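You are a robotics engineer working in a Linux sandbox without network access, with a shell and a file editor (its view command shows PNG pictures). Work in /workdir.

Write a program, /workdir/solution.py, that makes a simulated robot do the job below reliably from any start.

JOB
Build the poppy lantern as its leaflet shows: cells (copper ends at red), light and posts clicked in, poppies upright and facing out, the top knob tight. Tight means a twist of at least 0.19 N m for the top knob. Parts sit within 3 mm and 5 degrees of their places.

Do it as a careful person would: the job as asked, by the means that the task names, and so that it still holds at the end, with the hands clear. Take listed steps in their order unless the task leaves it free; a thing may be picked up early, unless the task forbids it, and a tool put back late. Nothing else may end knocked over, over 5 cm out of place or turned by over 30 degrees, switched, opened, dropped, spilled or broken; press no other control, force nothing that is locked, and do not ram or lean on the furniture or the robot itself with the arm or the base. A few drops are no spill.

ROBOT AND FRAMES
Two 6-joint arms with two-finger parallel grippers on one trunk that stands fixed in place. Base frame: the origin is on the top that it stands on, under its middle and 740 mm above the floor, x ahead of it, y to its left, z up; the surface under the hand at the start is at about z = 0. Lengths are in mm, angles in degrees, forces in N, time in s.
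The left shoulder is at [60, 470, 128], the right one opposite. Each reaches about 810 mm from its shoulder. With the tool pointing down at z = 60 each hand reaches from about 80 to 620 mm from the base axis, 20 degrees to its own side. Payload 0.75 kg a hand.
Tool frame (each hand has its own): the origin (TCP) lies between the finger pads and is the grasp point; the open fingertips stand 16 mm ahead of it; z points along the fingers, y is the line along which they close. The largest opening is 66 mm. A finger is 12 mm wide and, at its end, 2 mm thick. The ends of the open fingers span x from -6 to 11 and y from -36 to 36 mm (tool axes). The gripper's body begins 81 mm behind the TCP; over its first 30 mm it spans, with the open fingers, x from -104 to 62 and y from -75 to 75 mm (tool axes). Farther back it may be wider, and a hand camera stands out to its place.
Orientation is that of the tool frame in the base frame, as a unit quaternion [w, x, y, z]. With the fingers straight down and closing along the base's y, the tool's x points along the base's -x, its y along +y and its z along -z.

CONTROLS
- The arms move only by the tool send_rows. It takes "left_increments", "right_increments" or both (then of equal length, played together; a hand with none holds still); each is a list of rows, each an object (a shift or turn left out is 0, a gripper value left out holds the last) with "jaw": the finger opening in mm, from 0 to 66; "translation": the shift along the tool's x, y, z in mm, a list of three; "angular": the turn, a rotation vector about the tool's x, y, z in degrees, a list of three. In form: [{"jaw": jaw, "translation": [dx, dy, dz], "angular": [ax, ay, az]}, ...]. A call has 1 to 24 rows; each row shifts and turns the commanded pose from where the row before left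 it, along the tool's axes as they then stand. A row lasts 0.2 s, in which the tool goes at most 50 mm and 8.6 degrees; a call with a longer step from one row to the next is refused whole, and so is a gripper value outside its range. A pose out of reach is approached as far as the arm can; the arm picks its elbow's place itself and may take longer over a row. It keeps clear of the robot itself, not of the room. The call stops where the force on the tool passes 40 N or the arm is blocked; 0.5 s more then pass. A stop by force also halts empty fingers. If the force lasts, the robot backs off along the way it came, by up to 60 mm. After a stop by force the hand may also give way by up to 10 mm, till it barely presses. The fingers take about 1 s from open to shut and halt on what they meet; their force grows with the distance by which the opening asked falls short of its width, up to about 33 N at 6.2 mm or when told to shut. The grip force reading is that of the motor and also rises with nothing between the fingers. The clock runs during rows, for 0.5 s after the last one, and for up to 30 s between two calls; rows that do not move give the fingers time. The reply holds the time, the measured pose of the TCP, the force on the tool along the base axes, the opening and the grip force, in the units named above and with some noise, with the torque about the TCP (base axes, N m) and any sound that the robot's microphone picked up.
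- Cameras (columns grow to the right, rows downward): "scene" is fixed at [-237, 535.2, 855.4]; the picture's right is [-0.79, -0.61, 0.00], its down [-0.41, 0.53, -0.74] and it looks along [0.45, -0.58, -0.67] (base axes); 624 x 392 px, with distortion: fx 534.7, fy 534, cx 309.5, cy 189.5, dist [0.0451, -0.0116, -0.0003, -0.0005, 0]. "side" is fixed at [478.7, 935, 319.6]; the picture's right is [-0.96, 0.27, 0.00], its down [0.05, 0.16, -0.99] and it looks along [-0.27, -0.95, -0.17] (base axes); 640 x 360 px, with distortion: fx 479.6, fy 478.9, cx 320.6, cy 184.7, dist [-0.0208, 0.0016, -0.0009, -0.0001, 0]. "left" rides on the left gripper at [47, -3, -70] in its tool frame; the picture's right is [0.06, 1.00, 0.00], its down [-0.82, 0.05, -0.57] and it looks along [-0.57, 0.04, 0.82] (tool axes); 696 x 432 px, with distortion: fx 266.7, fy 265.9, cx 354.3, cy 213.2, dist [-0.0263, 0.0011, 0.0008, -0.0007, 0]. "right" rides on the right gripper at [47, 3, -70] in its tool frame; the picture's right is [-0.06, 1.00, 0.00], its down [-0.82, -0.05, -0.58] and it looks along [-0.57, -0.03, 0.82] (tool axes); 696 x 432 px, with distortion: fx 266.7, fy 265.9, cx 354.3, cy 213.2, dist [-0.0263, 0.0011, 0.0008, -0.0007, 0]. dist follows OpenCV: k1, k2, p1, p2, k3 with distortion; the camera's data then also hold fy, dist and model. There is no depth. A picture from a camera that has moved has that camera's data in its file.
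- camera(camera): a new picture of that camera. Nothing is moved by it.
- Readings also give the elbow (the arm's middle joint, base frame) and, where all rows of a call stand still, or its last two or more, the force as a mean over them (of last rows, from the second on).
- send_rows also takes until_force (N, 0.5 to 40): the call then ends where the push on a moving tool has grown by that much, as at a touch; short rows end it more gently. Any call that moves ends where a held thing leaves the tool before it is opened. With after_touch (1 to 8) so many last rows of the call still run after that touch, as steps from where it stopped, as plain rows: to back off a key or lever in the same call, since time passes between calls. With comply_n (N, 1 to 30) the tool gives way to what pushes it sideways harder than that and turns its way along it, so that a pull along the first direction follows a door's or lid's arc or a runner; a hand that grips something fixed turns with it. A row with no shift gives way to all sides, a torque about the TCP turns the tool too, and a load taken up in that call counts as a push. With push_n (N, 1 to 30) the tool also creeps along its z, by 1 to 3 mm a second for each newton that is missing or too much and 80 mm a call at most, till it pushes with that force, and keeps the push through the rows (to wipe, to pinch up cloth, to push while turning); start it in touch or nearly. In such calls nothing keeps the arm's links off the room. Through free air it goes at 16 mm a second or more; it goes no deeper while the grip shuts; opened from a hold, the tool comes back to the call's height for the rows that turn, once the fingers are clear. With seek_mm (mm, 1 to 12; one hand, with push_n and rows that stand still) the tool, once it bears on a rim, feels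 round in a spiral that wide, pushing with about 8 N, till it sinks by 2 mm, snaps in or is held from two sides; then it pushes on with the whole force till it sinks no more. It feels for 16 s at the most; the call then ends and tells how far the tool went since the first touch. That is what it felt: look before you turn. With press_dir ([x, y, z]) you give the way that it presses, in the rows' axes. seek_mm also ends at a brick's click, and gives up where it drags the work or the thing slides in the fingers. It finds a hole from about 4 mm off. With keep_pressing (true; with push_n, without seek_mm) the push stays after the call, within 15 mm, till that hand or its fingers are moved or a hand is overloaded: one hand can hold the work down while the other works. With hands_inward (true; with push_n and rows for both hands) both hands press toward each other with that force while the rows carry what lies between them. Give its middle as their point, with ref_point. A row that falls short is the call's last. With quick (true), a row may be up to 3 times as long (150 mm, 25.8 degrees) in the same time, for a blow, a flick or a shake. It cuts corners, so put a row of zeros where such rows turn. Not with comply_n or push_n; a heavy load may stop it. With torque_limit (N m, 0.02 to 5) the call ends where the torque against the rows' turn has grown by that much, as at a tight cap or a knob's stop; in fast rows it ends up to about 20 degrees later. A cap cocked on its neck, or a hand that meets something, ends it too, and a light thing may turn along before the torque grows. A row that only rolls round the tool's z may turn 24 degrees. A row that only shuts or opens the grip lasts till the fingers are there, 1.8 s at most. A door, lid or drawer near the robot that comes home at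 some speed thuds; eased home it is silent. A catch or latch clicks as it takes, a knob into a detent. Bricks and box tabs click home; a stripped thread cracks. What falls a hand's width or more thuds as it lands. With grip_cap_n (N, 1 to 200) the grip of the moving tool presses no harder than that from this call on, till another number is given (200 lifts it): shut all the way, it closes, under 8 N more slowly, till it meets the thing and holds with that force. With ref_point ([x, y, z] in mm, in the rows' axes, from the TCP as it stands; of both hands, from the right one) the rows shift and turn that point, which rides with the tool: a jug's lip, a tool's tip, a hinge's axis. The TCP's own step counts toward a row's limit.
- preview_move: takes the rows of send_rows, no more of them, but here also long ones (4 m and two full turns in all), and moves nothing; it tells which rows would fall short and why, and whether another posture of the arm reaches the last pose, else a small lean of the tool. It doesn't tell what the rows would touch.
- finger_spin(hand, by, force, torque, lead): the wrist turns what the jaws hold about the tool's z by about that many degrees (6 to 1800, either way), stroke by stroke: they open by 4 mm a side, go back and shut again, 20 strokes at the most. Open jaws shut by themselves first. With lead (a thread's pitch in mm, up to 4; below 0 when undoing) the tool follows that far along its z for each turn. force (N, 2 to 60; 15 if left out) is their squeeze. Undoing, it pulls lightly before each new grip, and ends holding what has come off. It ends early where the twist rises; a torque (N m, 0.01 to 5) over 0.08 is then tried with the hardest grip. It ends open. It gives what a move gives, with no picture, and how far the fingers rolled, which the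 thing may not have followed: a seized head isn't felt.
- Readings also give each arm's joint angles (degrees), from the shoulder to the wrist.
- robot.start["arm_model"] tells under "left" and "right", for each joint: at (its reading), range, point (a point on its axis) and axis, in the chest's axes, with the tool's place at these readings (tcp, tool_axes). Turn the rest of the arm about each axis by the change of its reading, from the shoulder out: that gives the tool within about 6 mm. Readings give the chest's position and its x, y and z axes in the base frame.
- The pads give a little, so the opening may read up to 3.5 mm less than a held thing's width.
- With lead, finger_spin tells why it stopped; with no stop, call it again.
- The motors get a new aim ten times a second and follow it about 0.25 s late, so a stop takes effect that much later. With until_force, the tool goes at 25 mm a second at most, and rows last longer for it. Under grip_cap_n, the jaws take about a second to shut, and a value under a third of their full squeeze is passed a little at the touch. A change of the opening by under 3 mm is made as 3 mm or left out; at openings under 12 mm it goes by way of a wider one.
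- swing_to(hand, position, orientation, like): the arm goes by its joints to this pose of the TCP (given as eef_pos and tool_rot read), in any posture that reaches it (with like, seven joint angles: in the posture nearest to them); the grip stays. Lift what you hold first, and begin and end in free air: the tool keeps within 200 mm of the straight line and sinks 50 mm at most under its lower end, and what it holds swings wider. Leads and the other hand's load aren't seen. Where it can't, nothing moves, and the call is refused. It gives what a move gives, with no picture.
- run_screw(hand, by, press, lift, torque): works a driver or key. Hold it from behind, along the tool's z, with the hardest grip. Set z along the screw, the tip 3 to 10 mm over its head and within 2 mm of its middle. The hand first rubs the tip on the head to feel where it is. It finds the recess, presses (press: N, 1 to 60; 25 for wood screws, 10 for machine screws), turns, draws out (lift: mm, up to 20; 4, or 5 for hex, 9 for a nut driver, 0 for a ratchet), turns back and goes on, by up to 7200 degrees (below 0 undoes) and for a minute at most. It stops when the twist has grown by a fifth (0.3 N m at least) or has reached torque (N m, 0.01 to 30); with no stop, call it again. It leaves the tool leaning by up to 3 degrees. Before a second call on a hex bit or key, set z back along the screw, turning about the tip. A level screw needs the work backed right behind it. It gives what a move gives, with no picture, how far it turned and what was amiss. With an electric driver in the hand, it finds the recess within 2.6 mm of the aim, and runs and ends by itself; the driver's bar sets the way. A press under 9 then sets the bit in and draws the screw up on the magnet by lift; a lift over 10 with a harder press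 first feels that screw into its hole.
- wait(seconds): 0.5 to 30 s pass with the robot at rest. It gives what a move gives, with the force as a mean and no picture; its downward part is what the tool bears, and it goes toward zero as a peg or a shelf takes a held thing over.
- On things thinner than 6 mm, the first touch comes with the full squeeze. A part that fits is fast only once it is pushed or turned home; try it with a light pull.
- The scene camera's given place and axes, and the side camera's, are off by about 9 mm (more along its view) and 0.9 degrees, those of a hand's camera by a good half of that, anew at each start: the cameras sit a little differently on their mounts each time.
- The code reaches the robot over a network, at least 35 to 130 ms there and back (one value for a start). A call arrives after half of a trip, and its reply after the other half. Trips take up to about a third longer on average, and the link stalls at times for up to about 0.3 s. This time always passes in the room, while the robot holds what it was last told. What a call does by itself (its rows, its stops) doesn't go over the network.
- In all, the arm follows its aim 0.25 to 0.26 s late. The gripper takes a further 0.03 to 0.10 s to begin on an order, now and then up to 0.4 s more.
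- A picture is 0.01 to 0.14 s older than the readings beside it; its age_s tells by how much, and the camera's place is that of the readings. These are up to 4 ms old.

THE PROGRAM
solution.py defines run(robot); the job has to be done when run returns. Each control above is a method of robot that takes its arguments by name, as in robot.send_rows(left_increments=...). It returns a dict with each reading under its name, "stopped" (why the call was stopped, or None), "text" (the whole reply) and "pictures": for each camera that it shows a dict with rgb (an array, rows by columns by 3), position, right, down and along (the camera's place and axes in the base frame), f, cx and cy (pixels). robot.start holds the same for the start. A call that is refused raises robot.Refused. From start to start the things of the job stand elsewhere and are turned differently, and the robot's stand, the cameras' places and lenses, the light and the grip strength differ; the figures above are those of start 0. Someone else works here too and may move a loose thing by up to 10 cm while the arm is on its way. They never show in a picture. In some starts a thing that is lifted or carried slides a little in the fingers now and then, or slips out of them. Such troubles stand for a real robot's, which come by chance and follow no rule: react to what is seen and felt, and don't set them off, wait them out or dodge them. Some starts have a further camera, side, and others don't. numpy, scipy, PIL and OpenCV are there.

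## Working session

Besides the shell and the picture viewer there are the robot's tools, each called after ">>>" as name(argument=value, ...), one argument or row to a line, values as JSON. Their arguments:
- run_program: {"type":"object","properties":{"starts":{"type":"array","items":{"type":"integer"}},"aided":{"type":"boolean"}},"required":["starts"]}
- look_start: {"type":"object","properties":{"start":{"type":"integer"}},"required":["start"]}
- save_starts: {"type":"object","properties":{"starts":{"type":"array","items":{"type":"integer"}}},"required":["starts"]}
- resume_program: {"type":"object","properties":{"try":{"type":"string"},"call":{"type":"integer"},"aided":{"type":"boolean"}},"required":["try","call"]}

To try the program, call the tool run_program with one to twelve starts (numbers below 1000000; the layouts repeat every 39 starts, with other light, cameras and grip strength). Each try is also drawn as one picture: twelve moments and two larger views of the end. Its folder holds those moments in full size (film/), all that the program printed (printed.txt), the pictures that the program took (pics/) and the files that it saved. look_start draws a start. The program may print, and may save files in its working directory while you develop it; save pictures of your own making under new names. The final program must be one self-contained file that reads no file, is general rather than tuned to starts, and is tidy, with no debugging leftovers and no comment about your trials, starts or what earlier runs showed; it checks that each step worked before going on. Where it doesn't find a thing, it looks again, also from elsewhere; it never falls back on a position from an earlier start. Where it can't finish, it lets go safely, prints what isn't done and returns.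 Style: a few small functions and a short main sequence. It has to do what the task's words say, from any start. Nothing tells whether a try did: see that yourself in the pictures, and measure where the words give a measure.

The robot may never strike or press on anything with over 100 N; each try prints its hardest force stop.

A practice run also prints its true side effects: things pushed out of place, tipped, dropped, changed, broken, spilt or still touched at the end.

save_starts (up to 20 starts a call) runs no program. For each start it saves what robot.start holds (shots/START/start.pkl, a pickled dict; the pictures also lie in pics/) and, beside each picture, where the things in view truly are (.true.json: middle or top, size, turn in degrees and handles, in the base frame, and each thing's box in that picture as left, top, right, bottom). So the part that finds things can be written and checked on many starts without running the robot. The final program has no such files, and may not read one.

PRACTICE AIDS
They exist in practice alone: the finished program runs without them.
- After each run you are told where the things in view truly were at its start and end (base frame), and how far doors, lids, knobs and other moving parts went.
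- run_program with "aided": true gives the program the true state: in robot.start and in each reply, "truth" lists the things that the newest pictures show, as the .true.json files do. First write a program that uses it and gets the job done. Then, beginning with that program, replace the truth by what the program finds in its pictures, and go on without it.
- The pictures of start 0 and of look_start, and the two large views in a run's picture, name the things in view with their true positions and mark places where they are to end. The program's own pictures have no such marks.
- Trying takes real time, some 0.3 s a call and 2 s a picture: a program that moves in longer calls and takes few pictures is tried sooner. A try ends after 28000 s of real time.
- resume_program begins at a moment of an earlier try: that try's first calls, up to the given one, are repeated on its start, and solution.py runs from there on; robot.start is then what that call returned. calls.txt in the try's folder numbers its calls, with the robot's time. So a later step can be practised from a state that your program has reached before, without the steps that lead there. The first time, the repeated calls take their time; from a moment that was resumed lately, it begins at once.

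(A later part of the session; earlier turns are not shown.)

View /workdir/v/m.png

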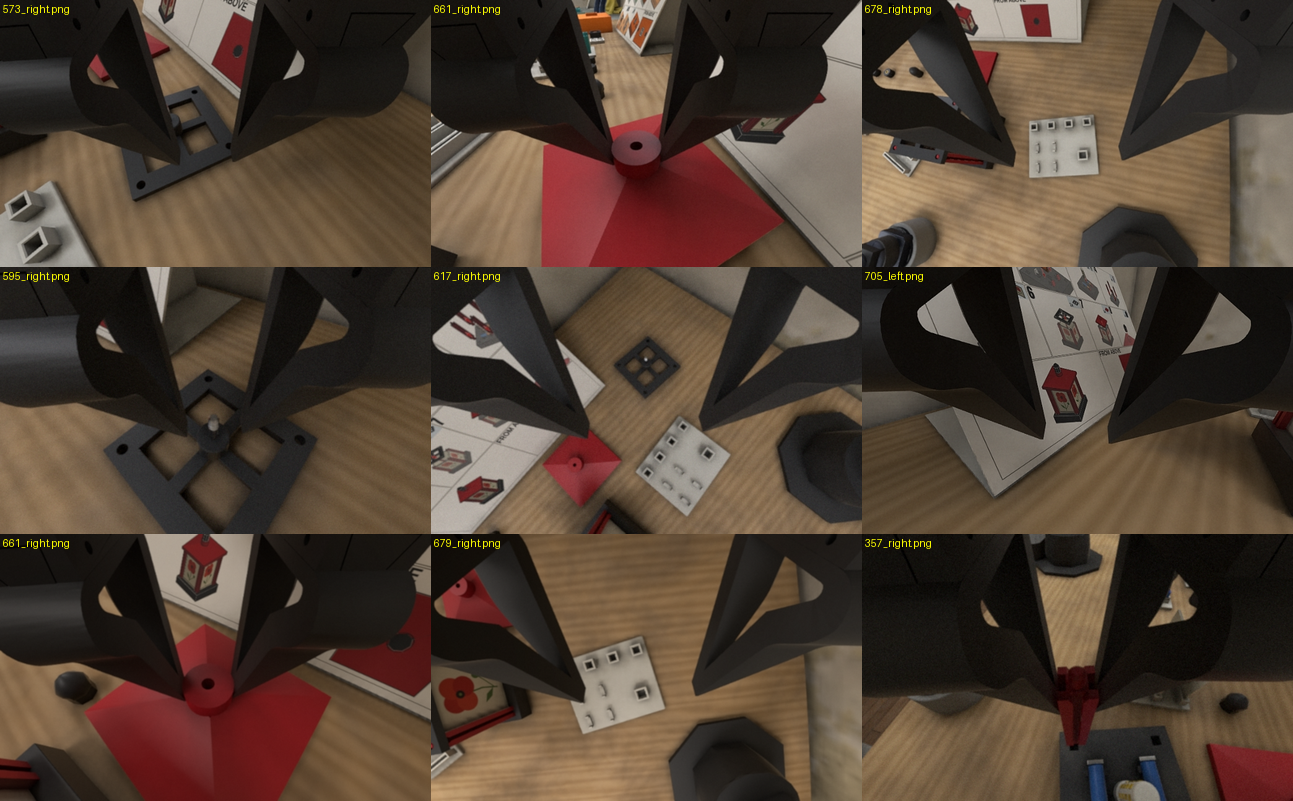

